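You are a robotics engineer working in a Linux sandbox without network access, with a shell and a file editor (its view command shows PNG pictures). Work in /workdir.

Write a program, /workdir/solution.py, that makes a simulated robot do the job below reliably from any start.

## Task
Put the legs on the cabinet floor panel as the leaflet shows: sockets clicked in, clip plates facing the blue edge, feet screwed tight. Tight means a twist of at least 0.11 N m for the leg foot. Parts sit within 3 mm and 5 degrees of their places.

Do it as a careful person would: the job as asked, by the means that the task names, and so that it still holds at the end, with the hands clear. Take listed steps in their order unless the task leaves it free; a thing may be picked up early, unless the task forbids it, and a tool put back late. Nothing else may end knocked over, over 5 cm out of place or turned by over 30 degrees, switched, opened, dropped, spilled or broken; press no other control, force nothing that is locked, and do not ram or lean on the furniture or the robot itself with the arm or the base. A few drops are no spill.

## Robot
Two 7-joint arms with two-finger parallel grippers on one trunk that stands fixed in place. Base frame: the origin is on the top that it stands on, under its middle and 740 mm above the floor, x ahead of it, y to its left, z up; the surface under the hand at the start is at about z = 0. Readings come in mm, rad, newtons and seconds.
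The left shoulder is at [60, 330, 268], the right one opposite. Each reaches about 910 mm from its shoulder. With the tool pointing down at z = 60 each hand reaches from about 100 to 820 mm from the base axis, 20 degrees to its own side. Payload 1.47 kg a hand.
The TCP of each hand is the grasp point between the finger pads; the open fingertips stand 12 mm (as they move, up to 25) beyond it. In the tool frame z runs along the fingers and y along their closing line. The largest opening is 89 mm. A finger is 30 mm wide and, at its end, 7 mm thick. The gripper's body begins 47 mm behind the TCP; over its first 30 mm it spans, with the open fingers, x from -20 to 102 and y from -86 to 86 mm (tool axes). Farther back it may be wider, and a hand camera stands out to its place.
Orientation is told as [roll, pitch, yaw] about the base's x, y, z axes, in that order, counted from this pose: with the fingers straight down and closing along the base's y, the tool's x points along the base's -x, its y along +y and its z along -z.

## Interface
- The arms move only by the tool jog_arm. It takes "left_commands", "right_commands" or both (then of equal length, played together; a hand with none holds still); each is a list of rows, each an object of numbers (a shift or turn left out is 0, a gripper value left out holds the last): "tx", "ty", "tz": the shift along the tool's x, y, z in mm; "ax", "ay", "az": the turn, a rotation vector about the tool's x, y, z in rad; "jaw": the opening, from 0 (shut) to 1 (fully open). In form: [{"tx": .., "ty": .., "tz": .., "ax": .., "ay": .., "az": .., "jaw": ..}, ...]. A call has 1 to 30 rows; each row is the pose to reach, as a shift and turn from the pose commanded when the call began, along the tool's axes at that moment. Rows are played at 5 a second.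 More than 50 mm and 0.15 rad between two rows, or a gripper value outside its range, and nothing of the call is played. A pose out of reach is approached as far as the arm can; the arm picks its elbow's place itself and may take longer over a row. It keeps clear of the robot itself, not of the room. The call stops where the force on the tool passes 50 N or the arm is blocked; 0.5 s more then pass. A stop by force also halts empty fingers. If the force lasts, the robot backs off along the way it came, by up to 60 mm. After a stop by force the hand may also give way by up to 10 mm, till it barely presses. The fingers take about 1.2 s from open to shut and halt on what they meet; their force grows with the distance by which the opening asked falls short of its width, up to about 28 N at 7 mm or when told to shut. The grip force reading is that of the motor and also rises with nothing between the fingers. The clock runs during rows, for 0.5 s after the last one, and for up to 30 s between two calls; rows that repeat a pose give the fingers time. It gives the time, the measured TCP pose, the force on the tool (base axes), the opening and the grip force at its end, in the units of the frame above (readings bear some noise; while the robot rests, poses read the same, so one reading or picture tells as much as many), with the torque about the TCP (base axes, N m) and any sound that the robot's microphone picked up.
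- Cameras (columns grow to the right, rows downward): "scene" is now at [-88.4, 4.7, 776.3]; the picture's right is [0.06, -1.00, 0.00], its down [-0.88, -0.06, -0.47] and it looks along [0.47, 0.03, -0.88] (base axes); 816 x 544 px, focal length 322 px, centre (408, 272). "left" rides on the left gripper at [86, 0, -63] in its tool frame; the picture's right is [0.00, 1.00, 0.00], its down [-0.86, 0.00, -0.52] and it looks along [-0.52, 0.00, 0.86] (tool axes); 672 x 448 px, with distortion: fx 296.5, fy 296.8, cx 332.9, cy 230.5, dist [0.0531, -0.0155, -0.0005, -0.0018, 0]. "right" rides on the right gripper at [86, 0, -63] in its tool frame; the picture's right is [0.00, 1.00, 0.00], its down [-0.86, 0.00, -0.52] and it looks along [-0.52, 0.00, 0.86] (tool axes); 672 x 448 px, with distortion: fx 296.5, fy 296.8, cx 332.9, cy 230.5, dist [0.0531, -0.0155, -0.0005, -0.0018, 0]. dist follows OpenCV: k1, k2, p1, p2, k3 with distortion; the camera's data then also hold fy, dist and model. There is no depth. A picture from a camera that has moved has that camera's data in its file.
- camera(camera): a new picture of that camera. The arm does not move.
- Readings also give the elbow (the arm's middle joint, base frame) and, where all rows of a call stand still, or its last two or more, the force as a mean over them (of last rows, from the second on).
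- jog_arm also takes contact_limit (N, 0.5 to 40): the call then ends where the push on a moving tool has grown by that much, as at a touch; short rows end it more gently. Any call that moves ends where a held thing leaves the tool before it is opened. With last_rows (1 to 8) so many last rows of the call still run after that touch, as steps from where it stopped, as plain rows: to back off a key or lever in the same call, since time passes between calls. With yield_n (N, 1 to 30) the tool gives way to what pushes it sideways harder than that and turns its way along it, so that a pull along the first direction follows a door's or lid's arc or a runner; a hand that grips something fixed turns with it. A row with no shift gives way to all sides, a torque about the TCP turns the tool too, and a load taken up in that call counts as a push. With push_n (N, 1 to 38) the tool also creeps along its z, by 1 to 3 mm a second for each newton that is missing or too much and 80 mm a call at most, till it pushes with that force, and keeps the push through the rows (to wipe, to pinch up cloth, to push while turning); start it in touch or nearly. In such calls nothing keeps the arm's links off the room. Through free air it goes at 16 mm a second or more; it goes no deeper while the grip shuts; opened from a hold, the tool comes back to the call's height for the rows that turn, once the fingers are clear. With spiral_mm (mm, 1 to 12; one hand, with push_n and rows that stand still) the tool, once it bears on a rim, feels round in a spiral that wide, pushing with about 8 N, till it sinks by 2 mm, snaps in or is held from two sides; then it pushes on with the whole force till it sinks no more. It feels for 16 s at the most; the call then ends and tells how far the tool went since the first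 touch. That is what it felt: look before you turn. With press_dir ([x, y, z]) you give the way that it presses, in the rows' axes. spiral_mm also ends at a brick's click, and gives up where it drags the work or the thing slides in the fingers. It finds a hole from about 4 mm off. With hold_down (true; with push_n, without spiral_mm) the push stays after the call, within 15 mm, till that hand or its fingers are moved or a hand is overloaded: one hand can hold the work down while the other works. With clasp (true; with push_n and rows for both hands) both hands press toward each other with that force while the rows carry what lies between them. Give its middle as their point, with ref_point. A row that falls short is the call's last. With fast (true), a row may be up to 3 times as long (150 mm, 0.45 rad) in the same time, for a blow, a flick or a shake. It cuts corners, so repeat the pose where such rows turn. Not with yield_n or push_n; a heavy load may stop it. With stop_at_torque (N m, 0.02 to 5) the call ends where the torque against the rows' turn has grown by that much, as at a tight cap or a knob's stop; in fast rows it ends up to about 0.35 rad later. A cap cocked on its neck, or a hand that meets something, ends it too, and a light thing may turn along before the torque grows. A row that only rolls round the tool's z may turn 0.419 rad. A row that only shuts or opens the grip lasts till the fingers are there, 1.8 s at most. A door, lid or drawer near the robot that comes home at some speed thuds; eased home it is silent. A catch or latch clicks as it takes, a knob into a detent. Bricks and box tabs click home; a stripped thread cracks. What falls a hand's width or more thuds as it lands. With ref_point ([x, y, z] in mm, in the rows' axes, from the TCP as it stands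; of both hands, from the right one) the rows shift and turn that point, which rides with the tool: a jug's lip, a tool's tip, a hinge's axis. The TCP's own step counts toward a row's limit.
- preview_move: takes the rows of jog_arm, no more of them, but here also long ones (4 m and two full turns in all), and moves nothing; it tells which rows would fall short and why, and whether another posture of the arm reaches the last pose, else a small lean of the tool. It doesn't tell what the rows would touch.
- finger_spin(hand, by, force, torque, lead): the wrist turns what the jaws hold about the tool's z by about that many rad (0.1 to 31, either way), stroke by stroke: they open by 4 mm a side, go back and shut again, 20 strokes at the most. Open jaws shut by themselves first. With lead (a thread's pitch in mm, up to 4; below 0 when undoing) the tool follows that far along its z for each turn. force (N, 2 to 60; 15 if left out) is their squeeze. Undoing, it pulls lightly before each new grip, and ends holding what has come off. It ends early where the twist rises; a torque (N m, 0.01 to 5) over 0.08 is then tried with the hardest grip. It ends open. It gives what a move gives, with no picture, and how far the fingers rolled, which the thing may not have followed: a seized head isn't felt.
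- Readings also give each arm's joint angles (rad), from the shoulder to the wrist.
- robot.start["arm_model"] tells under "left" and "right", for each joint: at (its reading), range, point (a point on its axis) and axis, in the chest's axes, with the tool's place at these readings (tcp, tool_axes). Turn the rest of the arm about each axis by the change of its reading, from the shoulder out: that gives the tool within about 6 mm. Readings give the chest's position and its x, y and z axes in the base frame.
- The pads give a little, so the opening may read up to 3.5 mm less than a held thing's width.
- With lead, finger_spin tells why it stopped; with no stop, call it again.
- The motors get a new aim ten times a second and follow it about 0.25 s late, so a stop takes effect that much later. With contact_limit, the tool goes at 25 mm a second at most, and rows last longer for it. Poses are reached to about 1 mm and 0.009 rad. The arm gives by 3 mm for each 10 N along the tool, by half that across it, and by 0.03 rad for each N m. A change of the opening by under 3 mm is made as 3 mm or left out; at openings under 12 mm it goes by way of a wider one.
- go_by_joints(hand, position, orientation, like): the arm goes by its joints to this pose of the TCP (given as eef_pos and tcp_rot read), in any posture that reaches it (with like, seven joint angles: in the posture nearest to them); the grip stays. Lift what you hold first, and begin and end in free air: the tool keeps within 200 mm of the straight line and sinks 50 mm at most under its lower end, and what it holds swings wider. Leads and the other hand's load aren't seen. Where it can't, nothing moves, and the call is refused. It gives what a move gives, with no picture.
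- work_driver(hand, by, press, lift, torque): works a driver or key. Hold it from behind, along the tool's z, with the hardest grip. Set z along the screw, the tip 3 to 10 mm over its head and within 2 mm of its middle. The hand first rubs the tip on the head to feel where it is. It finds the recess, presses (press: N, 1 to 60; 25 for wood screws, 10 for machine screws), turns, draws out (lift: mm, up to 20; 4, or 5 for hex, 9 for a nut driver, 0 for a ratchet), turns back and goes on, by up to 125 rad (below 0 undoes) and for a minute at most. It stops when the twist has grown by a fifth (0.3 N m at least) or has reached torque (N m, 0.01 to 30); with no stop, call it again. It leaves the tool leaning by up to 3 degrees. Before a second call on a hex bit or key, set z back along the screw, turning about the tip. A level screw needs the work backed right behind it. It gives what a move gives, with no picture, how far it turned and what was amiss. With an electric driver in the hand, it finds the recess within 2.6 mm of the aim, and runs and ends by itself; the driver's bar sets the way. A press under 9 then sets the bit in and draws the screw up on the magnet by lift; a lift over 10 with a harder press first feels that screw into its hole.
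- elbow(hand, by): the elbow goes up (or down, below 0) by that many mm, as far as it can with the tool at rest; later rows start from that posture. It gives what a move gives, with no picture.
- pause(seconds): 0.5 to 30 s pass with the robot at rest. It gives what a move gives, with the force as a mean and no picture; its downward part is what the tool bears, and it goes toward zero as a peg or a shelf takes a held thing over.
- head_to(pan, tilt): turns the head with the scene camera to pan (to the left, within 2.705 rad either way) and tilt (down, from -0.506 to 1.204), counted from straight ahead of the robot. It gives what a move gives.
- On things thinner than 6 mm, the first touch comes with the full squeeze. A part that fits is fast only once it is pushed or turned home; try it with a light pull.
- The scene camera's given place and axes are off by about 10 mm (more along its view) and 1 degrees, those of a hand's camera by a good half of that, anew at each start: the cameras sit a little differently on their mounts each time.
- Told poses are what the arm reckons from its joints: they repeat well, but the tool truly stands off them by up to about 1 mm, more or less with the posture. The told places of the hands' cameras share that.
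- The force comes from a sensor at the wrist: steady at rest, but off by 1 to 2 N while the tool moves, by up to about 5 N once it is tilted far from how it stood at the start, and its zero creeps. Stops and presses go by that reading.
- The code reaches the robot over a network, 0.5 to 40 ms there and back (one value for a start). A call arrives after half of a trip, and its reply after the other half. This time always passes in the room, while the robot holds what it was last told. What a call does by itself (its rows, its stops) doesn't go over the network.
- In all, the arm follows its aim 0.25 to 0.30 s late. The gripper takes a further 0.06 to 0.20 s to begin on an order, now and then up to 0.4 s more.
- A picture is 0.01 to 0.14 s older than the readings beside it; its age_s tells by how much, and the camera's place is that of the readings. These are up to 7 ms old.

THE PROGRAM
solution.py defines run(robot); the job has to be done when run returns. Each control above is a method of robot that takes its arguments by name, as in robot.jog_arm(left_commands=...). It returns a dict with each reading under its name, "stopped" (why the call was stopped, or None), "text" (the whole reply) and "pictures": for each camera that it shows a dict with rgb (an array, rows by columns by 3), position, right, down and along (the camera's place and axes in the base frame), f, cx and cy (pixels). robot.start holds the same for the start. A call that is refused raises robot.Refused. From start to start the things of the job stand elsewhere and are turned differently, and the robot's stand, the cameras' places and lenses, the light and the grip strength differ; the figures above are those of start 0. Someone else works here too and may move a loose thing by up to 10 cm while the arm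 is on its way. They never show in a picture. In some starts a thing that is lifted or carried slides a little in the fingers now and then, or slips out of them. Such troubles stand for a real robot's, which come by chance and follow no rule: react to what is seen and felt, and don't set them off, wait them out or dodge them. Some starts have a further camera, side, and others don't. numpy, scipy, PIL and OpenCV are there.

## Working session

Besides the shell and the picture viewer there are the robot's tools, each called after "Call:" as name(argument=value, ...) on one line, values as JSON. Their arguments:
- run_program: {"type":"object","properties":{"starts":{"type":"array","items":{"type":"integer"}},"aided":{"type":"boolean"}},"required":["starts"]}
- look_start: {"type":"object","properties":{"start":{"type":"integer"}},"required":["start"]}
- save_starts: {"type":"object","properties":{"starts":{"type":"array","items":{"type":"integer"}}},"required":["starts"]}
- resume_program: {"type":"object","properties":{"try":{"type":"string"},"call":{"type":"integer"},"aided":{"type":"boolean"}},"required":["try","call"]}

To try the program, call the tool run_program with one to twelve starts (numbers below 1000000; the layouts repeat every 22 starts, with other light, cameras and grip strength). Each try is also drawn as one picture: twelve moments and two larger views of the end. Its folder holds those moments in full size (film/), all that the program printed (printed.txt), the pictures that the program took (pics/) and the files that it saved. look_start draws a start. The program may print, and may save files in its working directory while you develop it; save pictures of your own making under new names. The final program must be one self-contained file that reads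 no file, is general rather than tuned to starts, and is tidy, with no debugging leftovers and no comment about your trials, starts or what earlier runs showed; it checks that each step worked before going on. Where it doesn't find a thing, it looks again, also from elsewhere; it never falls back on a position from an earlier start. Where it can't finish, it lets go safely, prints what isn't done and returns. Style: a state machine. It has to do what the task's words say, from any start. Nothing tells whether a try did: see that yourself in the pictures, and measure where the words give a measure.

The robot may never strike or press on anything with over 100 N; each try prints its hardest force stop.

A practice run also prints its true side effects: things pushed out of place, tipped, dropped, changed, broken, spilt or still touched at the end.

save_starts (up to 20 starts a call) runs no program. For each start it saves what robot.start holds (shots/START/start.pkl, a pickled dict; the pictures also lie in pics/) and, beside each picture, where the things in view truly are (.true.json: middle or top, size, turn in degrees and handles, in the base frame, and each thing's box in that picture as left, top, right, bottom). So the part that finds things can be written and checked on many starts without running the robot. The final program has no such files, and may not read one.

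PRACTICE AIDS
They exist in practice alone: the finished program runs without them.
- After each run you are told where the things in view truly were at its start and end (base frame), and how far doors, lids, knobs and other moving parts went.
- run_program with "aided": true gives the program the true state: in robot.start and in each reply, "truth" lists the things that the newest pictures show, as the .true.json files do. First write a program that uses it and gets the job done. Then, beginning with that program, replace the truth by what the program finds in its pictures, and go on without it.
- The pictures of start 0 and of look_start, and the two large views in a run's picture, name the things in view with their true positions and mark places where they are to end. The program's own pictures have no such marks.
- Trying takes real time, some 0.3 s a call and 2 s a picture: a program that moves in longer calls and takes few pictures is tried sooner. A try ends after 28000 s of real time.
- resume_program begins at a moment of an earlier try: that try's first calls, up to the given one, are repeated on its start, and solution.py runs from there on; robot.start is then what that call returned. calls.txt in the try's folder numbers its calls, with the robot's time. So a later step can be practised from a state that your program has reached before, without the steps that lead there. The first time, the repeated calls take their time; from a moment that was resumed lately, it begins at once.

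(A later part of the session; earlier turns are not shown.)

```bash
cd /workdir && cat src/a_head.py src/b_things.py src/c_view.py
```

```text
"""Fit the levelling legs to the cabinet floor panel.

The hand cameras find the panel, calibrate themselves on it and find the loose parts. A state
machine then takes the parts in the leaflet's order (sockets, legs, clips, feet): it looks at a
part closely, picks it, measures how it lies in the fingers, sets it in by feel and checks the
result. Lengths are in mm, angles in rad, poses are 4 x 4 matrices in the base frame.
"""
from collections import Counter
from contextlib import suppress
from dataclasses import dataclass, field, replace
from functools import cache
from itertools import compress, islice

import cv2
import numpy as np
from scipy.ndimage import map_coordinates
from scipy.optimize import least_squares
from scipy.spatial import ConvexHull
from scipy.spatial.transform import Rotation

# ------------------------------------------------------------------------------------ geometry

HANDS = ("left", "right")
UP = np.array([0.0, 0.0, 1.0])
TOOL_DOWN = np.diag([-1.0, 1.0, -1.0])
QUARTER = np.pi / 2
DEG = np.pi / 180


def rot_y(angle):
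    c, s, zero = np.cos(angle), np.sin(angle), 0.0 * angle
    return np.array([[c, zero, -s], [zero, zero + 1, zero], [s, zero, c]]).T


def rot_z(angle):
    c, s, zero = np.cos(angle), np.sin(angle), 0.0 * angle
    return np.array([[c, s, zero], [-s, c, zero], [zero, zero, zero + 1]]).T


def turn(vector):
    return cv2.Rodrigues(np.asarray(vector, float))[0]


def turn_vector(axes):
    return Rotation.from_matrix(axes).as_rotvec()


def frame(place=(0, 0, 0), axes=np.eye(3)):
    pose = np.eye(4)
    pose[:3, :3], pose[:3, 3] = axes, place
    return pose


def inverse(pose):
    return frame(-pose[:3, :3].T @ pose[:3, 3], pose[:3, :3].T)


def apply(pose, points):
    return np.asarray(points, float) @ pose[:3, :3].T + pose[:3, 3]


def shifted(pose, offset):
    return frame(pose[:3, 3] + offset, pose[:3, :3])


def heading(vector):
    return np.arctan2(vector[1], vector[0])


def yaw_of(pose):
    return heading(pose[:3, 0])


def tilt_of(pose):
    return np.arccos(np.clip(pose[2, 2], -1, 1))


def stands(pose):
    return tilt_of(pose) < 4 * DEG


def wrap(angle, period=2 * np.pi):
    return (angle + period / 2) % period - period / 2


def unit(vector):
    return vector / np.maximum(np.linalg.norm(vector, axis=-1, keepdims=True), 1e-9)


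def flat_distance(a, b):
    return np.hypot(a[0] - b[0], a[1] - b[1])


def line(start, goal, step, angle=0.12):
    """Poses along the straight way to the goal, the start left out."""
    shift, twist = goal[:3, 3] - start[:3, 3], turn_vector(goal[:3, :3] @ start[:3, :3].T)
    count = int(max(1, np.ceil(np.linalg.norm(shift) / step), np.ceil(np.linalg.norm(twist) / angle)))
    return [frame(start[:3, 3] + shift * k, turn(twist * k) @ start[:3, :3]) for k in np.arange(1, count + 1) / count]


def row_count(start, goal):
    """About how many rows the way between two poses takes."""
    angle = np.arccos(np.clip((np.sum(start[:3, :3] * goal[:3, :3]) - 1) / 2, -1, 1))
    return max(np.linalg.norm(goal[:3, 3] - start[:3, 3]) / 46, angle / 0.14)


def row(shift, twist=(0, 0, 0)):
    """One row of jog_arm."""
    return dict(zip(("tx", "ty", "tz", "ax", "ay", "az"), map(float, (*shift, *twist))))


def circle(radius, height, count=40):
    angles = np.linspace(0, 2 * np.pi, count, endpoint=False)
    return np.stack([radius * np.cos(angles), radius * np.sin(angles), np.full(count, height)], 1)


def rings(*profile):
    """Corners of a convex solid of revolution, given as (radius, height) pairs."""
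    return np.vstack([circle(radius, height) for radius, height in profile])


def block(xs, ys, zs):
    return np.array([[x, y, z] for x in xs for y in ys for z in zs], float)


def studs(*profile):
    """A few points on each of these (radius, height) circles."""
    return np.vstack([circle(radius, height, 10) for radius, height in profile])


def ring_sectors(inner, outer, height, span, count):
    """Convex pieces of a C-shaped ring whose gap faces -x."""
    angles = np.linspace(-span, span, count + 1)
    return [np.array([[r * np.cos(a), r * np.sin(a), z] for a in pair for r in (inner, outer) for z in (0, height)])
            for pair in zip(angles, angles[1:])]


class Solid:
    """A convex obstacle."""

    def __init__(self, corners):
        self.planes = np.unique(ConvexHull(corners).equations.round(3), axis=0)
        self.low, self.high = corners.min(0), corners.max(0)

    def gaps(self, points):
        """Distances of the points from it, never told too large."""
        gaps = np.linalg.norm(np.maximum(np.maximum(self.low - points, points - self.high), 0), axis=-1)
        near = gaps < 90
        outside = (points[near] @ self.planes[:, :3].T + self.planes[:, 3]).max(-1, initial=-np.inf)
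        gaps[near] = np.where(gaps[near] > 0, np.maximum(outside, gaps[near]), outside)
        return gaps


# ---------------------------------------------------------------------------------- the things

PANEL_HALF = np.array([140.0, 200.0])
PANEL_TOP = 19.0
HOLE_RADIUS = 17.6
# Panel frame: x runs from the blue edge to the back. The two front holes come first.
HOLES = np.array([[-85.0, 140.0], [-85.0, -140.0], [85.0, 140.0], [85.0, -140.0]])
CLAMPS = [block((-half, half), (side * inner, side * 225), (0, top))
          for side in (1, -1) for half, inner, top in ((20, 200, 19), (15, 185, 24))]
LEAFLET = np.vstack([block((-96.5, 96.5), (-210, 210), (0,)), block((38, 42), (-210, 210), (265,))])


@dataclass(eq=False)
class Kind:
    """A sort of part. Its frame has the origin in the middle of its underside."""
    name: str
    count: int
    height: float
    darkness: float       # how much darker than wood it is; below 0 it is lighter
    pieces: list          # convex pieces of its shape
    inner: np.ndarray     # points that lie just inside it
    marks: np.ndarray     # points at which it is surely dark, or surely light
    width: float          # where it is gripped
    tips: float           # height of the fingertips in the grip
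    rim: float            # height of its underside where it meets the rim of its place
    seat: float           # height of its underside in its place
    slack: float          # how far above that it may stop when it is lowered
    falls: list           # its axes in the ways that it may come to lie after a fall
    lies: list            # its axes in the ways that it can be laid down, the nearest to upright first
    holds: list           # closing line, middle and width of the grips that work from any side

    def __post_init__(self):
        self.corners = np.vstack(self.pieces)
        self.solid = Solid(self.corners)

    def resting(self, axes, spot):
        """Its pose when it rests on this spot with these axes."""
        middle = axes @ UP * self.height / 2
        return frame(spot - (middle[0], middle[1], (self.corners @ axes[2]).min()), axes)


def tilts(*degrees):
    return [rot_y(angle * DEG) for angle in degrees]


def round_holds(*profile):
    """Holds from all round on a round part, given as (width, height) pairs."""
    return [(closing, (0, 0, height), width) for width, height in profile for closing in circle(1, 0, 36)[:18]]


SOCKET = Kind("socket", 4, 35, 0.5,
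              [rings((16.1, 0), (17.2, 2), (17.2, 10.5)), rings((28.6, 10.5), (28.6, 15.5)),
               rings((22.6, 15.5), (22.6, 35))],
              studs((14, 2), (26, 13), (20, 33)), studs((7, 35)),
              width=46, tips=18.5, rim=19, seat=8.5, slack=5,
              falls=tilts(0, 40, 75, 107, 145, 180), lies=tilts(0, 18, 107, 180),
              holds=round_holds((57, 13), (46, 28)))
TENON = np.vstack([block((-half + a, half - a), (-half + b, half - b), (z,))
                   for half, z in ((11.7, 0), (12.6, 1.5), (12.6, 18)) for a, b in ((0, 1), (1, 0))])
LEG = Kind("leg", 4, 105, 0.5,
           [TENON, rings((18.7, 18), (18.7, 78.5)), rings((13.4, 78.5), (13.4, 102), (12, 105))],
           studs((10, 3), (16, 22), (16, 50), (16, 76), (11, 102)), studs((14, 30), (14, 70)),
           width=38, tips=51, rim=43.5, seat=26, slack=10,
           falls=tilts(0, 65, 90, 115), lies=tilts(0, 90), holds=round_holds((38, 55), (28, 97)))
CLIP_TOP = np.vstack([circle(22, 19, 24)[np.r_[0:10, 15:24]], block((33,), np.linspace(-22, 22, 9), (19,))])
ON_SIDE = turn((QUARTER, 0, 0))
CLIP = Kind("clip", 2, 20, -0.25,
            ring_sectors(19.9, 24.1, 20, 150 * DEG, 14)
            + [block((22, 31), (-8, 8), (0, 20)), block((30.5, 35), (-25, 25), (0, 20))],
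            CLIP_TOP, CLIP_TOP, width=48, tips=13, rim=106, seat=43.5, slack=10,
            falls=tilts(0, 90, -90) + [ON_SIDE], lies=tilts(0, 90) + [ON_SIDE],
            holds=[((0, 1, 0), (0, 0, 10), 48), ((1, 0, 0), (7, 0, 10), 56),
                   (UP, (4, 20, 10), 20), (UP, (26, 0, 10), 20)])
FOOT = Kind("foot", 4, 38, 0.0,
            [rings((20, 0), (20, 26)), rings((27, 26), (27, 37), (26.5, 38))],
            studs((16, 3), (24, 28), (24, 37)), studs((18, 38), (8, 38)),
            width=53, tips=21, rim=131, seat=106, slack=14,
            falls=tilts(0, 40, 75, 107, 145, 180), lies=tilts(0, 18, 75, 100, 180),
            holds=round_holds((53, 32), (40, 10)))
KINDS = (SOCKET, LEG, CLIP, FOOT)


@dataclass(eq=False)
class Part:
    kind: Kind
    pose: np.ndarray
    score: float = 1.0        # how well its outline agreed with the picture
    shown: float = 1.0        # the share of its outline that the picture showed
    seen_from: float = 0.0    # distance of the camera that measured it, counted larger the less was shown
    hole: int = None          # where it is fitted, or None while it is loose
    fast: bool = False        # a socket has clicked, a foot is tight
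    done: bool = False        # it was seen to sit as it should
    doubtful: bool = False    # what it is and how it lies has yet to be found out
    tried: list = field(default_factory=list)    # tool poses from which it could not be made out or gripped

    def pieces(self):
        return [apply(self.pose, piece) for piece in self.kind.pieces]

    def middle(self):
        return apply(self.pose, UP * self.kind.height / 2)

    def was_tried(self, pose):
        return any(row_count(pose, old) < 6 for old in self.tried)

    def gaps(self, points):
        return self.kind.solid.gaps(apply(inverse(self.pose), points))


def levelled(kind, pose):
    """The pose of a nearly upright part once it stands upright."""
    middle = apply(pose, UP * kind.height / 2)
    return frame((*middle[:2], apply(pose, kind.corners)[:, 2].min()), rot_z(yaw_of(pose)))


def finger_reach(opening):
    """How far the fingertips stand beyond the TCP."""
    return np.sqrt(55.0 ** 2 - (opening / 2 - 8.9) ** 2) - 30.0


def finger_pieces(opening):
    """Convex pieces of the fingers and their links, in the tool frame."""
    pad, tip = opening / 2, finger_reach(opening)
    elbow_y, elbow_z = 56 + 0.35 * opening, tip - 73 - 0.08 * opening
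    pieces = []
    for side in (1, -1):
        pieces.append(block((-15, 15), (side * pad, side * (pad + 7)), (tip - 10, tip)))
        pieces.append(block((-16, 16), (side * pad, side * (pad + 15)), (tip - 45, tip - 9)))
        pieces.append(np.vstack([block((-17, 17), (side * pad, side * (pad + 19)), (tip - 40,)),
                                 block((-17, 17), (side * max(pad - 16, 0), side * elbow_y), (elbow_z,))]))
    return pieces


# ------------------------------------------------------------------------------------ pictures

@dataclass(eq=False)
class Eye:
    """What has been learnt about one hand camera."""
    mount: np.ndarray = field(default_factory=lambda: np.zeros(6))   # shift and turn from the told place
    gain: np.ndarray = field(default_factory=lambda: np.full(3, 1 / 150))   # brings the panel to PANEL_COLOUR


PANEL_COLOUR = np.array([1.17, 1.04, 0.82])
TABLE_COLOUR = np.array([0.78, 0.62, 0.48])


def ramp(values, low, high):
    return np.clip((values - low) / (high - low), 0, 1)


def sample(image, pixels, outside=0.0):
    return map_coordinates(image, [pixels[..., 1], pixels[..., 0]], order=1, cval=outside)


def paint(mask, pixels, value=1):
    """Fill the convex hull of the pixels."""
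    hull = cv2.convexHull(np.round(np.clip(pixels, -4000, 4000) * 16).astype(np.int32))
    cv2.fillConvexPoly(mask, hull, value, shift=4)


class View:
    """A picture of a hand camera with its geometry and its colour classes."""

    def __init__(self, picture, eye, tool, opening):
        self.rgb, self.eye, self.tool, self.opening = picture["rgb"], eye, tool, opening
        u, _, v = np.linalg.svd(np.array([picture["right"], picture["down"], picture["along"]]).T)
        self.told = frame(picture["position"], u @ v)
        self.focal = np.array([picture["f"], picture.get("fy", picture["f"])])
        self.middle = np.array([picture["cx"], picture["cy"]]) - 0.5
        self.lens = picture.get("dist", (0, 0, 0, 0, 0))
        self.refresh()

    def aim(self, mount):
        pose = self.told @ frame(mount[:3], turn(mount[3:6]))
        self.centre, self.axes = pose[:3, 3], pose[:3, :3]
        return self

    def refresh(self):
        """Take over the eye's present calibration."""
        self.aim(self.eye.mount)
        image = cv2.GaussianBlur(self.rgb.astype(np.float32), (0, 0), 0.6) * self.eye.gain.astype(np.float32)
        self.bright = image.mean(2)
        self.warm = image[..., 0] - image[..., 2]
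        self.wood = ramp(cv2.GaussianBlur(self.warm, (0, 0), 0.6) / np.maximum(self.bright, 0.34), 0.2, 0.28)
        weight = cv2.blur(self.wood, (81, 81)) + 0.03
        tone = self.bright * weight / (cv2.blur(self.wood * np.minimum(self.bright, 0.65), (81, 81)) + 0.03 * 0.55)
        self.light = (1 - self.wood) * ramp(tone, 0.6, 0.8)
        self.dark = (1 - self.wood) * (1 - ramp(tone, 0.8, 1.05))
        self.fingers = self.cover([apply(self.tool, piece) for piece in finger_pieces(self.opening)], 4)

    def distort(self, plane):
        k1, k2, p1, p2, k3 = self.lens
        x, y = plane[..., 0], plane[..., 1]
        rr = np.minimum(x * x + y * y, 2.6)
        scale = 1 + rr * (k1 + rr * (k2 + rr * k3))
        return np.stack([x * scale + 2 * p1 * x * y + p2 * (rr + 2 * x * x),
                         y * scale + p1 * (rr + 2 * y * y) + 2 * p2 * x * y], -1)

    def project(self, points):
        local = (points - self.centre) @ self.axes
        return self.distort(local[..., :2] / np.maximum(local[..., 2:], 1)) * self.focal + self.middle

    def on_level(self, pixels, height):
        """Where the rays of these pixels meet a level plane."""
        bent = (pixels - self.middle) / self.focal
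        plane = bent.copy()
        for _ in range(5):
            plane += bent - self.distort(plane)
        rays = np.concatenate([plane, np.ones_like(plane[..., :1])], -1) @ self.axes.T
        return self.centre + rays * (height - self.centre[2]) / np.minimum(rays[..., 2:], -1e-3)

    def cover(self, pieces, margin=0):
        """Mask of the pixels that these convex pieces cover."""
        mask = np.zeros(self.bright.shape, np.uint8)
        for piece in pieces:
            ahead = piece[(piece - self.centre) @ self.axes[:, 2] > 15]
            if len(ahead) > 2:
                paint(mask, self.project(ahead))
        return cv2.dilate(mask, np.ones((2 * margin + 1,) * 2, np.uint8)) if margin else mask

    def shows(self, pixels, hidden=None):
        """Which of the pixels lie in the picture and are not hidden."""
        rows, columns = self.bright.shape
        u, v = np.round(pixels[..., 0]).astype(int), np.round(pixels[..., 1]).astype(int)
        inside = (u >= 4) & (u < columns - 4) & (v >= 4) & (v < rows - 4)
        hidden = self.fingers if hidden is None else hidden
        return inside & (hidden[np.clip(v, 0, rows - 1), np.clip(u, 0, columns - 1)] == 0)

    def colours(self, points):
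        """The raw colours at those of the points that are shown."""
        pixels = self.project(points)
        u, v = np.round(pixels[self.shows(pixels)]).astype(int).T
        return self.rgb[v, u].astype(float)

    def find_edges(self, image, pixels, normals, reach):
        """For each pixel, the offset along its normal at which the image rises most, and that rise."""
        steps = np.arange(-reach - 1, reach + 1.01, 0.5)
        along = np.stack([-normals[:, 1], normals[:, 0]], 1)[:, None]
        line = pixels[:, None] + normals[:, None] * steps[:, None]
        profile = sum(sample(image, line + along * k) for k in (-1, 0, 1)) / 3
        rise, steps = profile[:, 4:] - profile[:, :-4], steps[2:-2]
        peak = (rise * (1 - 0.4 * (steps / reach) ** 2)).argmax(1)
        top = rise[np.arange(len(peak)), peak]
        weight = np.clip(rise - 0.7 * top[:, None], 0, None) * (np.abs(steps - steps[peak, None]) < 2.1)
        offsets = (weight * steps).sum(1) / np.maximum(weight.sum(1), 1e-9)
        return offsets, np.where((peak > 0) & (peak < len(steps) - 1), top, 0.0)


class Grid:
    """A square patch of the table top, cut into cells."""

    def __init__(self, middle, half, cell):
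        steps = np.arange(-half, half + cell / 2, cell)
        self.cell = cell
        self.points = np.stack(np.meshgrid(middle[0] + steps, middle[1] + steps, [0.0], indexing="ij"), -1)[:, :, 0]

    def read(self, view, image, height, hidden=None):
        """The image as it lies on a level plane, and where it is seen."""
        pixels = view.project(self.points + UP * height).astype(np.float32)
        return cv2.remap(image, pixels, None, cv2.INTER_LINEAR), view.shows(pixels, hidden).astype(np.float32)
```

```bash
cd /workdir && cat src/g_body.py src/h_arm.py
```

```text
# -------------------------------------------------------------------------- the arms' geometry

MIRROR = {"left": np.array([-1.0, 1, -1, 1, -1, 1, -1]), "right": np.ones(7)}
OUTWARD = {"left": 1, "right": -1}
JOINT_LOW = np.array([-2.9, -1.2, -2.9, 0.15, -2.9, -0.5, -2.9])
JOINT_HIGH = np.array([2.9, 1.9, 2.9, 3.14, 2.9, 2.9, 2.9])
UPPER_ARM, FOREARM, WRIST = np.array([[52.5, 0, 293], [-77.5, 0, 342.5], [-76, 0, 246.8]])
STRETCHED = np.arctan2(UPPER_ARM[0], UPPER_ARM[2]) - np.arctan2(FOREARM[0], FOREARM[2])   # the elbow's angle
SWINGS, BRANCHES = np.tile(np.arange(-46, 47) * DEG, 2), np.repeat([1, -1], 93)          # the postures tried
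FULL_OPENING = 89.0
FLANGE_TURN = np.diag([-1.0, -1.0, 1.0])


def link_axes(hand, joints):
    """Axes of the shoulder, the upper arm, the forearm, the wrist and the tool."""
    q = joints * MIRROR[hand]
    upper = rot_z(q[0]) @ rot_y(q[1]) @ rot_z(q[2])
    fore = upper @ rot_y(q[3])
    wrist = fore @ rot_z(q[4]) @ rot_y(q[5])
    return rot_z(q[0]), upper, fore, wrist, wrist @ rot_z(q[6]) @ FLANGE_TURN


def tool_pose(hand, joints):
    _, upper, fore, wrist, tool = link_axes(hand, joints)
    return frame(SHOULDER[hand] + upper @ UPPER_ARM + fore @ FOREARM + wrist @ WRIST, tool)


@np.errstate(invalid="ignore", divide="ignore")
def posture(hand, pose):
    """The joint angles with the least twist of the arm that reach the pose, or None."""
    flange = pose[:3, :3] @ FLANGE_TURN
    reach = flange.T @ (pose[:3, 3] - SHOULDER[hand])
    a, b = np.linalg.norm(UPPER_ARM), np.linalg.norm(FOREARM)
    q7 = wrap(np.pi - heading(reach) + SWINGS)
    x, y, z = (rot_z(q7) @ reach - WRIST).T
    q4 = STRETCHED + np.arccos((x * x + y * y + z * z - a * a - b * b) / (2 * a * b))
    span = (rot_y(-q4) @ UPPER_ARM + FOREARM).T
    q6 = wrap(BRANCHES * np.arccos(span[2] / np.hypot(x, z)) - np.arctan2(x, z))
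    q5 = wrap(heading(span) - np.arctan2(y, x * np.cos(q6) + z * np.sin(q6)))
    upper = flange @ rot_z(-q7) @ rot_y(-q6) @ rot_z(-q5) @ rot_y(-q4)
    # With the upper arm upright, the first joint takes over the turn of the third.
    q3 = np.where(upper[:, 2, 2] > 0.9998, 0, np.arctan(-upper[:, 2, 1] / upper[:, 2, 0]))
    shoulder = upper @ rot_z(-q3)
    q1, q2 = np.arctan2(-shoulder[:, 0, 1], shoulder[:, 1, 1]), np.arctan2(-shoulder[:, 2, 0], shoulder[:, 2, 2])
    joints = np.c_[q1, q2, q3, q4, q5, q6, q7]
    allowed = ((joints > JOINT_LOW) & (joints < JOINT_HIGH)).all(1)
    twist = np.where(allowed, q3 ** 2 + q5 ** 2 + (30 * shoulder[:, 2, 1]) ** 2, np.inf)
    return joints[twist.argmin()] * MIRROR[hand] if twist.min() < 0.8 else None


def balls(centres, radius):
    return np.c_[centres, np.full(len(centres), radius)]


@cache
def hand_balls(opening):
    """Balls (x, y, z, radius) that fill the gripper, in the tool frame; the bulky parts have some slack."""
    pad, tip = opening / 2, finger_reach(opening)
    sides = np.array([-1, 1])
    elbow = np.array([46 + 0.35 * opening, tip - 73 - 0.08 * opening])
    link = np.linspace((pad + 9, tip - 44), elbow, 4)
    return np.vstack([balls(block((-11.5, -4, 4, 11.5), sides * (pad + 3.5), (tip - 3.5,)), 3.6),
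                      balls(block((-9, 0, 9), sides * (pad + 7), tip - np.array([15, 25, 35])), 7.5),
                      *[balls(block((-7, 7), sides * y, (z,)), 12) for y, z in link],
                      balls(block((0,), (-40, -14, 14, 40), (-72,)), 26),
                      balls(block((0,), (-25, 25), (-105, -130)), 37),
                      balls(block((0,), (0,), (-165, -200, -235)), 46),
                      balls([[94, 0, -80], [66, 0, -104], [-40, 0, -100]], 28)])


def arm_balls(hand, joints):
    """Balls that fill the arm: first the column and the shoulder (6), then the upper arm (4), then the rest."""
    shoulder, upper, fore, wrist, _ = link_axes(hand, joints)
    root = SHOULDER[hand]
    elbow = root + upper @ UPPER_ARM
    knee, end = elbow + fore @ (FOREARM * (1, 0, 0.2)), elbow + fore @ FOREARM
    inner = root - 62 * OUTWARD[hand] * shoulder[:, 1]
    outward = OUTWARD[hand] * np.array([[-20.0], [20], [60]])
    return np.vstack([balls(np.linspace(root + (13, 0, -213), root, 5), 62), balls([inner], 66),
                      balls(np.linspace(inner, elbow, 6)[1:5], 55), balls(elbow + outward * fore[:, 1], 55),
                      balls(np.linspace(knee, end, 5)[:4], 52), balls(end + 0.7 * outward * wrist[:, 1], 50)])


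def placed(pose, spheres):
    return np.c_[apply(pose, spheres[:, :3]), spheres[:, 3]]


def ball_gap(first, second):
    return (np.linalg.norm(first[:, None, :3] - second[:, :3], axis=-1) - first[:, 3:] - second[:, 3]).min()


def tool_axes(camera_heading, lean=0.0):
    """Fingers down with the camera toward this heading; a lean above 0 tips the camera's side down."""
    return rot_z(camera_heading + np.pi) @ TOOL_DOWN @ rot_y(-lean)


def station(hand, outward, radius, height, lean=0.0):
    """A pose at this heading and distance from the arm's foot, with the camera on the far side."""
    angle = outward * OUTWARD[hand]
    return frame(SHOULDER[hand] * (1, 1, 0) + rot_z(angle) @ (radius, 0, height), tool_axes(angle, lean))


def parking(hand):
    return station(hand, 30 * DEG, 270, 350)


def lookout(hand, outward, radius=330):
    """A pose from which the camera looks straight down."""
    return station(hand, outward, radius, 400, -28 * DEG)


@cache
def parked_balls(hand):
    pose = parking(hand)
    return np.vstack([arm_balls(hand, posture(hand, pose)), placed(pose, hand_balls(FULL_OPENING))])


# ------------------------------------------------------------------------------ moving an arm

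ROWS_PER_CALL = 18
WAY_MARGIN = 30.0    # the room that a way should have
FLIGHT_GAP = 10.0    # the room that a way by the joints must have
LEAST_GAP = 1.0      # the room that a straight way must have
ROBOT_SLACK = 14.0   # further room between the parts of the robot, so that it seldom has to halt by itself
LIFTS = ((25, 0), (55, 0), (110, 0), (170, 0), (240, 0), (40, 90), (130, 90))   # up, and out to the open
OPEN_SPOT = np.array([400.0, 0, 0])
GIVE = 0.25          # mm for each N that the hand pushes with, a little less than it truly gives


class Setback(Exception):
    """A step did not go as planned."""


@dataclass(eq=False)
class Stop:
    """A pose on a route, with its joint angles and what it costs to come by it."""
    pose: np.ndarray
    joints: np.ndarray
    cost: float = 0.0


@cache
def detours(hand):
    """The stops that a route may take in between: none, or one high above the table."""
    poses = [station(hand, outward * DEG, radius, height)
             for outward in (30, -10, -50, -85) for radius in (280, 420, 560) for height in (240, 360)]
    return [[]] + [[Stop(pose, posture(hand, pose))] for pose in poses if posture(hand, pose) is not None]


def toward_open(pose, distance):
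    return shifted(pose, distance * unit((OPEN_SPOT - pose[:3, 3]) * (1, 1, 0)))


def way_cost(gaps, least):
    """What the lack of room on a way costs."""
    return np.where(gaps < least, np.inf, np.maximum(WAY_MARGIN - gaps, 0) / 3).sum()


class Arm:
    """One arm with its gripper, its camera and what it holds."""

    def __init__(self, robot, hand, readings):
        self.robot, self.hand, self.readings = robot, hand, readings
        self.eye = Eye()
        self.room = None
        self.load = None           # the part in the fingers, with its pose in the tool frame
        self.width = 0.0           # the opening with which it was gripped
        self.zero = np.zeros(6)    # force and torque as they read with the hand free
        self.sounds = ""           # what was heard since the hand was last free
        self.barred = []           # poses that the arm failed to reach

    # Readings

    def read(self, name):
        return np.array(self.readings[f"{self.hand}_{name}"], float)

    def pose(self):
        return frame(self.read("eef_pos"), Rotation.from_euler("xyz", self.read("tcp_rot")).as_matrix() @ TOOL_DOWN)

    def opening(self):
        return float(self.read("opening"))

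    def wrench(self):
        return np.r_[self.read("contact_force"), self.read("ft_torque")] - self.zero

    def tare(self):
        self.zero, self.sounds = self.zero + self.wrench(), ""

    def holds(self):
        return self.load is not None and self.opening() > self.width - 7

    def distance(self, pose):
        return flat_distance(pose[:3, 3], SHOULDER[self.hand])

    def look(self):
        picture = self.robot.camera(camera=self.hand)["pictures"][self.hand]
        return View(picture, self.eye, self.pose(), self.opening())

    # Plain moves

    def call(self, control, **arguments):
        """Use one of the robot's controls; tells why the robot stopped, if it did."""
        try:
            reply = getattr(self.robot, control)(**arguments)
        except self.robot.Refused as refusal:
            raise Setback(f"{control} was refused: {refusal}") from None
        self.readings.update(reply)
        self.sounds += str(reply.get("heard") or "")
        if self.load and not self.holds():
            raise Setback(f"the {self.load.kind.name} slipped out of the fingers")
        return reply["stopped"]

    def play(self, rows, **options):
        return self.call("jog_arm", **{f"{self.hand}_commands": rows}, **options)

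    def rows_to(self, poses):
        steps = [inverse(self.pose()) @ pose for pose in poses]
        return [row(step[:3, 3], turn_vector(step[:3, :3])) for step in steps]

    def reaches(self, poses):
        """Whether the robot itself finds that it can go through the poses."""
        reply = self.robot.preview_move(**{f"{self.hand}_commands": self.rows_to(poses)})
        return "fall short" not in reply["text"]

    def follow(self, poses, **options):
        """Go through the poses; tells why the robot stopped, if it did."""
        for first in range(0, len(poses), ROWS_PER_CALL):
            batch = line(self.pose(), poses[first], 48, 0.14) + poses[first + 1:first + ROWS_PER_CALL]
            stopped = self.play(self.rows_to(batch), **options)
            if stopped:
                return stopped
        return None

    def bar(self, pose):
        if row_count(pose, parking(self.hand)) > 1:
            self.barred.append(pose)

    def make_sure(self, poses):
        """Give up the first of these poses unless the robot can go through them all."""
        if not self.reaches(poses):
            self.bar(poses[0])
            raise Setback(f"the {self.hand} arm would fall short")

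    def arrive(self, goal, stopped):
        if stopped or row_count(self.pose(), goal) > 0.35:
            self.bar(goal)
            raise Setback(f"the {self.hand} arm did not arrive: {stopped or 'it fell short'}")

    def go(self, poses):
        """Go through the poses; a hand that sinks goes slowly and stops at a touch."""
        sinks = poses[-1][2, 3] < self.pose()[2, 3] - 8
        self.arrive(poses[-1], self.follow(poses, **({"contact_limit": 8} if sinks else {})))

    def move(self, pose, step=25):
        self.go(line(self.pose(), pose, step))

    def fly(self, pose):
        """Go by the joints, through free air, and end in the plain posture."""
        angles = Rotation.from_matrix(pose[:3, :3] @ TOOL_DOWN).as_euler("xyz")
        try:
            stopped = self.call("go_by_joints", hand=self.hand, position=pose[:3, 3].tolist(),
                                orientation=angles.tolist(), like=posture(self.hand, pose).tolist())
        except Setback:
            if not self.load or self.holds():
                self.bar(pose)
            raise
        self.arrive(pose, stopped)

    def grip(self, opening):
        self.play([{"jaw": float(np.clip(opening / FULL_OPENING, 0, 1))}])

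    def release(self, room=12):
        self.load = None
        self.grip(self.opening() + room)

    # Fine moves: the arm's aim moves in whole millimetres, so these count from the aim, not from the reading

    def nudge(self, offsets, **options):
        return self.play([row(offset @ self.pose()[:3, :3]) for offset in offsets], **options)

    def align(self, point, goal):
        """Bring a point of the tool over the goal."""
        for _ in range(3):
            step = np.round(goal - apply(self.pose(), point)) * (1, 1, 0)
            if not step.any():
                break
            self.nudge([step, step])

    def feel(self, offset, step, limit):
        """Shift slowly by the offset; tells whether the hand met something."""
        count = int(np.ceil(np.linalg.norm(offset) / step))
        for rows in np.array_split(np.ones(count), int(np.ceil(count / 30))):
            if self.nudge(np.outer(rows.cumsum(), offset / count), contact_limit=limit):
                return True
        return False

    def lower(self, level, limit):
        """Lower the TCP to this level, past any rubbing, or till the hand bears on something."""
        for _ in range(8):
            depth = self.pose()[2, 3] - level
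            if depth < 1 or not self.feel(-UP * depth, 1, limit):
                break
            self.nudge([-UP * min(1 + limit / 2, 3)] * 3)
            if self.wrench()[2] > 2.5:
                break

    def twist(self, point):
        """The torque that holds the hand back from turning clockwise about the upright through a point of the tool."""
        return self.wrench()[5] - np.cross(self.pose()[:3, :3] @ point / 1000, self.wrench()[:3])[2]

    def wind(self, poses, point, torque):
        """Turn through the poses; once that goes heavily, go on in small steps till the twist has this size."""
        for first in range(0, len(poses), ROWS_PER_CALL):
            stopped = self.follow(poses[first:first + ROWS_PER_CALL], stop_at_torque=torque)
            if stopped or self.twist(point) > torque / 2:
                for _ in range(24):
                    if self.twist(point) < torque:
                        self.play([row((0, 0, 0), -0.5 * DEG * UP @ self.pose()[:3, :3])] * 2, ref_point=point.tolist())
                break

    def unload(self):
        """Rise till the hand hardly pushes down."""
        for _ in range(5):
            if self.wrench()[2] < 4:
                break
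            self.nudge([UP * GIVE * self.wrench()[2]] * 2)

    def withdraw(self):
        """Rise, or else back out; if no way leads on from there, come upright toward the open."""
        rise = np.clip(240 - self.pose()[2, 3], 0, 90)
        up, out = (line(self.pose(), goal, 15) for goal in (shifted(self.pose(), UP * rise), backed(self.pose(), rise)))
        self.follow(up if self.reaches(up) else out)
        if not self.way_to(parking(self.hand)):
            place = self.pose()[:3, 3]
            upright = frame((*place[:2], max(place[2] + 30, 240)), tool_axes(yaw_of(self.pose())))
            ways = [line(self.pose(), toward_open(upright, distance), 15) for distance in (90, 0)]
            self.follow(max(ways, key=lambda way: min(self.hand_gaps(way, self.opening(), (), self.load).min(), 5)),
                        contact_limit=8)

    # Planning

    def hand_gaps(self, poses, opening, skip=(), load=None, floor=0.0):
        """For each pose, the room around the gripper and its load."""
        spheres = hand_balls(opening)
        if load:
            spheres = np.vstack([spheres, balls(apply(load.pose, np.vstack(load.kind.pieces)[::5]), 0)])
        points = np.stack([apply(pose, spheres[:, :3]) for pose in poses])
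        return (np.minimum(self.room.gaps(points, skip), points[..., 2] - floor) - spheres[:, 3]).min(1)

    def gaps(self, poses, opening, skip=(), load=None, postures=None, floor=0.0):
        """The room around the arm at each pose of a way, the other arm being parked; none if it cannot go that way."""
        postures = postures or [posture(self.hand, pose) for pose in poses]
        if (any(joints is None for joints in postures) or np.abs(np.diff(postures, axis=0)).max(initial=0) > 2
                or any(row_count(pose, barred) < 0.7 for pose in poses for barred in self.barred)):
            return np.full(len(poses), -np.inf)
        other = parked_balls(HANDS[1 - HANDS.index(self.hand)])
        arms = np.stack([arm_balls(self.hand, joints) for joints in postures])
        hands = [placed(pose, hand_balls(opening)) for pose in poses]
        robot = [min(ball_gap(np.vstack([hand, arm]), other), ball_gap(hand, arm[:10]))
                 for arm, hand in zip(arms, hands)]
        slack = ROBOT_SLACK * (1 - self.room.need)
        return np.min([self.hand_gaps(poses, opening, skip, load, floor), np.array(robot) - slack,
                       (self.room.gaps(arms[:, 9:, :3]) - arms[:, 9:, 3]).min(1)], 0)

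    def flight_cost(self, start, goal, opening, load):
        """What the way by the joints costs, from one set of joint angles to another."""
        count = int(1.5 * row_count(tool_pose(self.hand, start), tool_pose(self.hand, goal))) + 3
        postures = list(np.linspace(start, goal, count))
        poses = [tool_pose(self.hand, joints) for joints in postures]
        return way_cost(self.gaps(poses, opening, (), load, postures, self.room.canopy()), FLIGHT_GAP)

    def exits(self, pose, joints, opening, load):
        """The stops on straight ways from a pose at which a flight can begin or end."""
        stops = [Stop(pose, joints, 0.0)]
        least = min(LEAST_GAP, self.gaps([pose], opening, (), load, [joints])[0] - 1)
        for up, out in LIFTS:
            stop = toward_open(shifted(pose, UP * up), out)
            cost = row_count(pose, stop) + way_cost(self.gaps(line(pose, stop, 30), opening, (), load), least)
            stops.append(Stop(stop, posture(self.hand, stop), cost))
        return [stop for stop in stops if stop.cost < np.inf
                and self.gaps([stop.pose], opening, (), load, [stop.joints], self.room.canopy())[0] >= FLIGHT_GAP]

    def route(self, start, goal, opening, load=None, joints=None):
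        """A short and roomy way to the goal, or None: the pose to rise to first, and the poses to fly to."""
        ends = [(start, posture(self.hand, start) if joints is None else joints), (goal, posture(self.hand, goal))]
        if any(end[1] is None for end in ends):
            return None
        ups, downs = (self.exits(*end, opening, load) for end in ends)
        ways = [[up, *middle, down] for up in ups for down in downs for middle in detours(self.hand)]
        lengths = [sum(3 + stop.cost for stop in way) + sum(row_count(a.pose, b.pose) for a, b in zip(way, way[1:]))
                   for way in ways]
        known, best = {}, (np.inf, None)
        for index in np.argsort(lengths):
            cost, way = lengths[index], ways[index]
            for a, b in zip(way, way[1:]):
                if cost < best[0] and (a, b) not in known:
                    known[a, b] = self.flight_cost(a.joints, b.joints, opening, load)
                cost += known.get((a, b), 0)
            if cost < best[0]:
                best = (cost, [stop.pose for stop in way])
        return best[1]

    def way_to(self, goal):
        """The route from where the arm is."""
        return self.route(self.pose(), goal, self.opening(), self.load, self.read("joint angles"))

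    def travel(self, goal):
        """Go to the goal: straight if it is near, else up, across by the joints, and down."""
        near = row_count(self.pose(), goal) < 2.5
        if not (near and self.gaps(line(self.pose(), goal, 15), self.opening(), load=self.load).min() > FLIGHT_GAP):
            for _ in range(3):
                stops = self.way_to(goal)
                if stops is None:
                    self.bar(goal)
                    raise Setback(f"the {self.hand} arm has no free way")
                if row_count(self.pose(), stops[0]) < 0.1:
                    break
                self.move(stops[0])
            for pose in stops[1:]:
                self.fly(pose)
        if row_count(self.pose(), goal) > 0.1:
            self.move(goal)
```

```bash
cd /workdir && sed -n 1,300p src/j_job.py
```

```text
# ------------------------------------------------------------------------------------- the job

SURVEY_HEADINGS = np.array([35, -5, -45, -80]) * DEG
THREAD_LEAD = 3 / (2 * np.pi)    # per rad
STROKE_TWIST, TIGHT = 0.26, 0.18  # N m: the twist at which a stroke ends, and the least that counts as tight
SEATED = 4.0                     # how far above its place a part may seem to be
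LIMITS = {"setback": 40, "survey": 3, "search": 8, "inspect": 30, "relay": 30, "shove": 8, "review": CLIP.count,
          "aim": 4, "trim": 3, "regrip": 3}


class Job:
    """The state machine: each state does its step and returns the next state."""

    def __init__(self, robot):
        readings = dict(robot.start)
        self.arms = [Arm(robot, hand, readings) for hand in HANDS]
        self.counts = Counter()
        self.views = []       # the pictures that the room is mapped from
        self.room = None
        self.openings = []    # hole, arm and lean for the places that are due next
        self.wanted = []      # the loose parts that are due next, or else those that bar their places
        self.rests = []       # where parts were last put down, since one was fitted
        self.arm = None       # the arm at work
        self.part = None      # the part that it works on
        self.grip = None
        self.hole = None      # where the part goes; None if it is only put down on the panel
        self.seat = None      # the part's place, as the last picture showed it
        self.home = None      # the tool's pose when it holds the part in that place
        self.seen = None      # the part's pose, as the last picture showed it

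    def run(self):
        state = self.survey
        while state:
            try:
                state = state()
            except Setback as setback:
                print("Setback:", setback)
                state = self.recover if self.allows("setback") else self.finish
        steps = [f"{kind.name} {hole + 1}" for kind, hole in self.open_steps()]
        print("Not done: " + ", ".join(steps) if steps else "All parts are fitted.")

    # Bookkeeping

    def allows(self, what):
        self.counts[what] += 1
        return self.counts[what] <= LIMITS[what]

    def open_steps(self):
        done = [(part.kind, part.hole) for part in self.room.parts if part.done] if self.room else []
        return [(kind, hole) for kind in KINDS for hole in range(kind.count) if (kind, hole) not in done]

    def note_fitted(self):
        """List the part as being in its place, to be checked there."""
        self.part = Part(self.part.kind, seat_pose(self.room, self.part.kind, self.hole), hole=self.hole)
        self.room.parts.append(self.part)

    # Shared moves

    def park(self, arm):
        if row_count(arm.pose(), parking(arm.hand)) > 0.5:
            arm.grip(FULL_OPENING)
            arm.travel(parking(arm.hand))

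    def take_over(self, arm):
        for other in self.arms:
            if other is not arm:
                self.park(other)
        self.arm = arm

    def sweep(self, round_number):
        """Pictures of the whole table, in each round from other places."""
        views = []
        for arm in self.arms:
            for outward in SURVEY_HEADINGS + (0, 15, -15)[round_number % 3] * DEG:
                arm.fly(lookout(arm.hand, outward, 330 + 60 * (round_number % 2)))
                views.append(arm.look())
            arm.fly(parking(arm.hand))
            views.append(arm.look())
        return views

    def go_and_see(self, part, arms, offset=0.0):
        """Bring the camera of the first arm that can do so to a new view of the part; tells whether one could."""
        for arm in arms:
            pose = viewpoint(arm, part, offset)
            if pose is not None:
                part.tried.append(pose)
                self.take_over(arm)
                arm.grip(FULL_OPENING)
                arm.travel(pose)
                return True
        return False

    def close_on(self, pose, distance, width):
        """From that far behind the pose, feel the way to it and close the fingers."""
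        arm, above = self.arm, backed(pose, distance)
        arm.make_sure([pose] + lift_way(pose))
        arm.move(above)
        arm.align(np.zeros(3), above[:3, 3])
        arm.tare()
        if arm.feel(pose[:3, 2] * (pose[2, 3] - arm.pose()[2, 3]) / pose[2, 2], 4, 6):
            raise Setback(f"the fingers met something on their way to the {self.part.kind.name}")
        arm.arrive(pose, None)
        arm.grip(0)
        if not width - 5 < arm.opening() < width + 3:
            raise Setback(f"the fingers did not close on the {self.part.kind.name}")

    def take_load(self, pose):
        """The part, at this pose, is now in the fingers."""
        self.room.parts.remove(self.part)
        self.arm.load = Part(self.part.kind, inverse(self.arm.pose()) @ pose)
        self.arm.width = self.arm.opening()

    # Measuring

    def hidden(self, view, but=None):
        mask = self.room.hidden(view, but)
        if self.arm.load:
            mask |= view.cover([apply(view.tool, piece) for piece in self.arm.load.pieces()], 5)
        return mask

    def look_around(self):
        view = self.arm.look()
        self.room.take_in(view, self.hidden(view))
        return view

    def measure_load(self, view):
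        """Find how the part lies in the fingers now: as before, slid along its axis, tipped, or moved in any way."""
        load, looks = self.arm.load, [(view, view.fingers)]
        kind, pose = load.kind, view.tool @ load.pose
        pivot = view.tool @ frame((0, 0, 14), rot_y(np.arctan2(load.pose[0, 2], load.pose[2, 2])))
        twist = {LEG: 0.3, CLIP: 0.05}.get(kind, 0)

        def best(guesses, spread, reaches, doubt):
            fit = ranked(fit_part(looks, kind, guess, pivot, (*spread, twist), reaches) for guess in guesses)[0]
            return replace(fit, score=fit.score - doubt)

        spun = [pose @ frame(axes=rot_z(spin * DEG)) for spin in (range(0, 90, 18) if kind is LEG else (0,))]
        still = best(spun, (0.5, 1, 0.4, 0, 0.004), (6, 4, 2.5, 2.5), 0)
        pose = pose @ frame(axes=rot_z(yaw_of(inverse(pose) @ still.pose)))
        slid = [guess @ frame(-UP * depth) for guess in spun for depth in (5, 11, 17)]
        tipped = [pivot @ frame(axes=rot_y(angle * DEG)) @ inverse(pivot) @ pose for angle in (8, -8)]
        fit = ranked([still, best([pose], (0.5, 1, 5, 0, 0.008), (16, 8, 4, 2.5, 2.5), 0.06),
                      best(slid, (0.5, 1, 3, 0, 0.008), (8, 4, 2.5, 2.5), 0.08),
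                      best(tipped, (2, 0.3, 3, 0, 0.05), (12, 8, 4, 2.5), 0.2),
                      best([pose], (3, 1, 4, 0, 0.08), (24, 16, 8, 4, 2.5), 0.2)])[0]
        load.pose, load.score = inverse(view.tool) @ fit.pose, fit.score

    def measure_place(self, view):
        """The motion that takes the hole from where it is mapped to where this view shows it."""
        near = self.room.hole(self.hole)[:3, 3] + UP * PANEL_TOP
        return refit_panel(view, self.room.panel, near, self.hidden(view)) @ inverse(self.room.panel)

    def measure_fitted(self, view, motion, part):
        """Fit a part that is in its place, or has stuck on the way there."""
        kind, hidden = part.kind, self.hidden(view, part)
        spread = (0.8, 0.8, 2, 0.01, 0.01, 0.2) if kind is CLIP else (0.4, 0.4, 3, 0.01, 0.01, 0)
        fits = []
        for height in np.arange(0, kind.rim - kind.seat + 4, 7):
            for yaw in np.array([0, 15, -15, 30, -30] if kind is CLIP else [0]) * DEG:
                pose = motion @ part.pose @ frame(UP * height, rot_z(yaw))
                fits.append(fit_part([(view, hidden)], kind, pose, pose, spread))
                fits[-1].score -= 0.005 * height
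        fit = ranked(fits)[0]
        if kind is SOCKET:
            fit.pose = square_yaw(view, fit.pose, hidden)
        return fit

    # States: finding things

    def survey(self):
        """Find the panel, calibrate the cameras on it and list the parts."""
        if not self.allows("survey"):
            return self.finish
        for arm in self.arms:
            arm.move(shifted(arm.pose(), UP * max(0, 350 - arm.pose()[2, 3])))
            arm.fly(parking(arm.hand))
        self.views = self.sweep(self.counts["survey"] - 1)
        high = [view for view in self.views if view.axes[2, 2] < -0.95]
        panel, contrast = search_panel(high)
        panel, agreement = calibrate(high, panel)
        if contrast < 0.12 or agreement < 0.75:
            raise Setback("the panel was not found")
        self.map_room(face_blue_edge(high, panel))
        return self.calibrate_closely

    def map_room(self, panel):
        for view in self.views:
            view.refresh()
        self.room = Room(panel, find_leaflet(self.views, panel), find_table(self.views, panel))
        for view in self.views:
            self.room.take_in(view, self.room.hidden(view))
        for arm in self.arms:
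            arm.room = self.room

    def calibrate_closely(self):
        """Look at the panel from near by and from all sides, for an exact calibration."""
        for arm in self.arms:
            self.take_over(arm)
            for angle, back in ((0, 40), (90, 60), (135, 20), (-90, 60), (-135, 20)):
                pose = self.room.panel @ frame(axes=rot_z(angle * DEG)) @ frame((-back, 0, 200), tool_axes(0))
                if arm.gaps([pose], FULL_OPENING)[0] > WAY_MARGIN and arm.way_to(pose):
                    arm.travel(pose)
                    self.views.append(arm.look())
        self.map_room(calibrate(self.views, self.room.panel)[0])
        self.views = []
        return self.choose

    def search(self):
        """Look over the whole table again."""
        if not self.allows("search"):
            return self.finish
        for arm in self.arms:
            arm.barred = []
            self.park(arm)
        self.room.take_in_strays(self.sweep(self.counts["search"]))
        return self.choose

    def inspect(self):
        """Look at a doubtful thing from three sides, to find out what it is and how it lies."""
        if not self.allows("inspect"):
            return self.finish
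        room, views = self.room, []
        thing = next(part for part in room.parts if part.doubtful)
        target = Part(thing.kind, thing.pose)
        while len(views) < 3 and self.go_and_see(target, nearest_first(self.arms, thing), self.counts["inspect"]):
            views.append(self.arm.look())
        looks = [(view, room.explained(view, thing)) for view in views]
        room.parts.remove(thing)
        kinds = dict(self.open_steps()) if looks else ()
        fits = ranked(fit_fallen(looks, kind, thing, room) for kind in kinds)
        if fits and fits[0].score > 0.44 - 0.21 * room.need:
            part = replace(fits[0], tried=thing.tried)
            part.pose = levelled(part.kind, part.pose) if stands(part.pose) else part.pose
            room.parts = [old for old in room.parts if old not in room.overlapping(part)] + [part]
        return self.choose

    def choose(self):
        """Settle on the next part, the hand that takes it and the place where it goes."""
        steps = self.open_steps()
        if not steps:
            return self.review if self.allows("review") else self.finish
        if any(part.doubtful for part in self.room.parts):
            return self.inspect
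        self.room.need = ramp(self.counts["search"], 1, 4)
        kind = steps[0][0]
        able = {hole: servers(self.arms, kind, hole) for other, hole in steps if other is kind}
        self.openings = sorted(((hole, arm, lean) for hole in able for arm, lean in able[hole]),
                               key=lambda option: (len(able[option[0]]), option[1] is not self.arm,
                                                   option[1].distance(self.room.hole(option[0]))))
        self.wanted = self.room.loose(kind) if self.openings else self.room.in_the_way(kind, able)
        self.wanted.sort(key=lambda part: (part.pose[2, 3] < 10, -part.score))
        standing = [part for part in self.wanted if stands(part.pose)]
        rightings = (righting_way(self.arms, part, part.kind.lies) for part in self.wanted if part not in standing)
        way = (next(filter(None, rightings), None) or direct_way(self.openings, standing)
               or relay_way(self.arms, standing[::-1]))
        if not way:
            return self.shove
        if way[3] is None and not self.allows("relay"):
            return self.finish
        arm, self.part, self.grip, self.hole = way
        self.home = None
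        for what in ("aim", "trim", "regrip"):
            self.counts[what] = 0
        self.take_over(arm)
        return self.pick

    # States: carrying

    def shove(self):
        """Push a part that cannot be gripped where it lies into the open."""
        way = next(filter(None, (shoving_way(self.arms, part) for part in self.wanted)), None)
        if not way or not self.allows("shove"):
            return self.search
        arm, self.part, pose, shift = way
        self.take_over(arm)
        arm.grip(0)
        arm.travel(backed(pose, HOVER))
        arm.make_sure([pose, shifted(pose, shift)])
        arm.tare()
        self.part.doubtful = True
        arm.feel(pose[:3, 2] * HOVER, 4, 4)
        if arm.pose()[2, 3] < pose[2, 3] + 6:
            arm.feel(shift + RUN_UP * unit(shift), 4, 6)
            pushed = flat_distance(arm.pose()[:3, 3], pose[:3, 3]) - RUN_UP
            self.part.pose, self.part.tried = shifted(self.part.pose, pushed * unit(shift)), []
        arm.move(backed(arm.pose(), HOVER))
        return self.choose

    def pick(self):
        """Look at the part from above and once more just before the fingers pass it, then lift it."""
        arm, part, grip = self.arm, self.part, self.grip
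        arm.grip(grip.opening)
        arm.travel(backed(part.pose @ grip.pose, HOVER))
        part.tried.append(arm.pose())
        clear = clearing_distance(grip)
        for close in (False, True):
            expected = part.pose
            view = arm.look() if close else self.look_around()
            listed = part in self.room.parts and part.kind is grip.kind
            fit = fit_resting(view, part.kind, part.pose, self.hidden(view, part))
```

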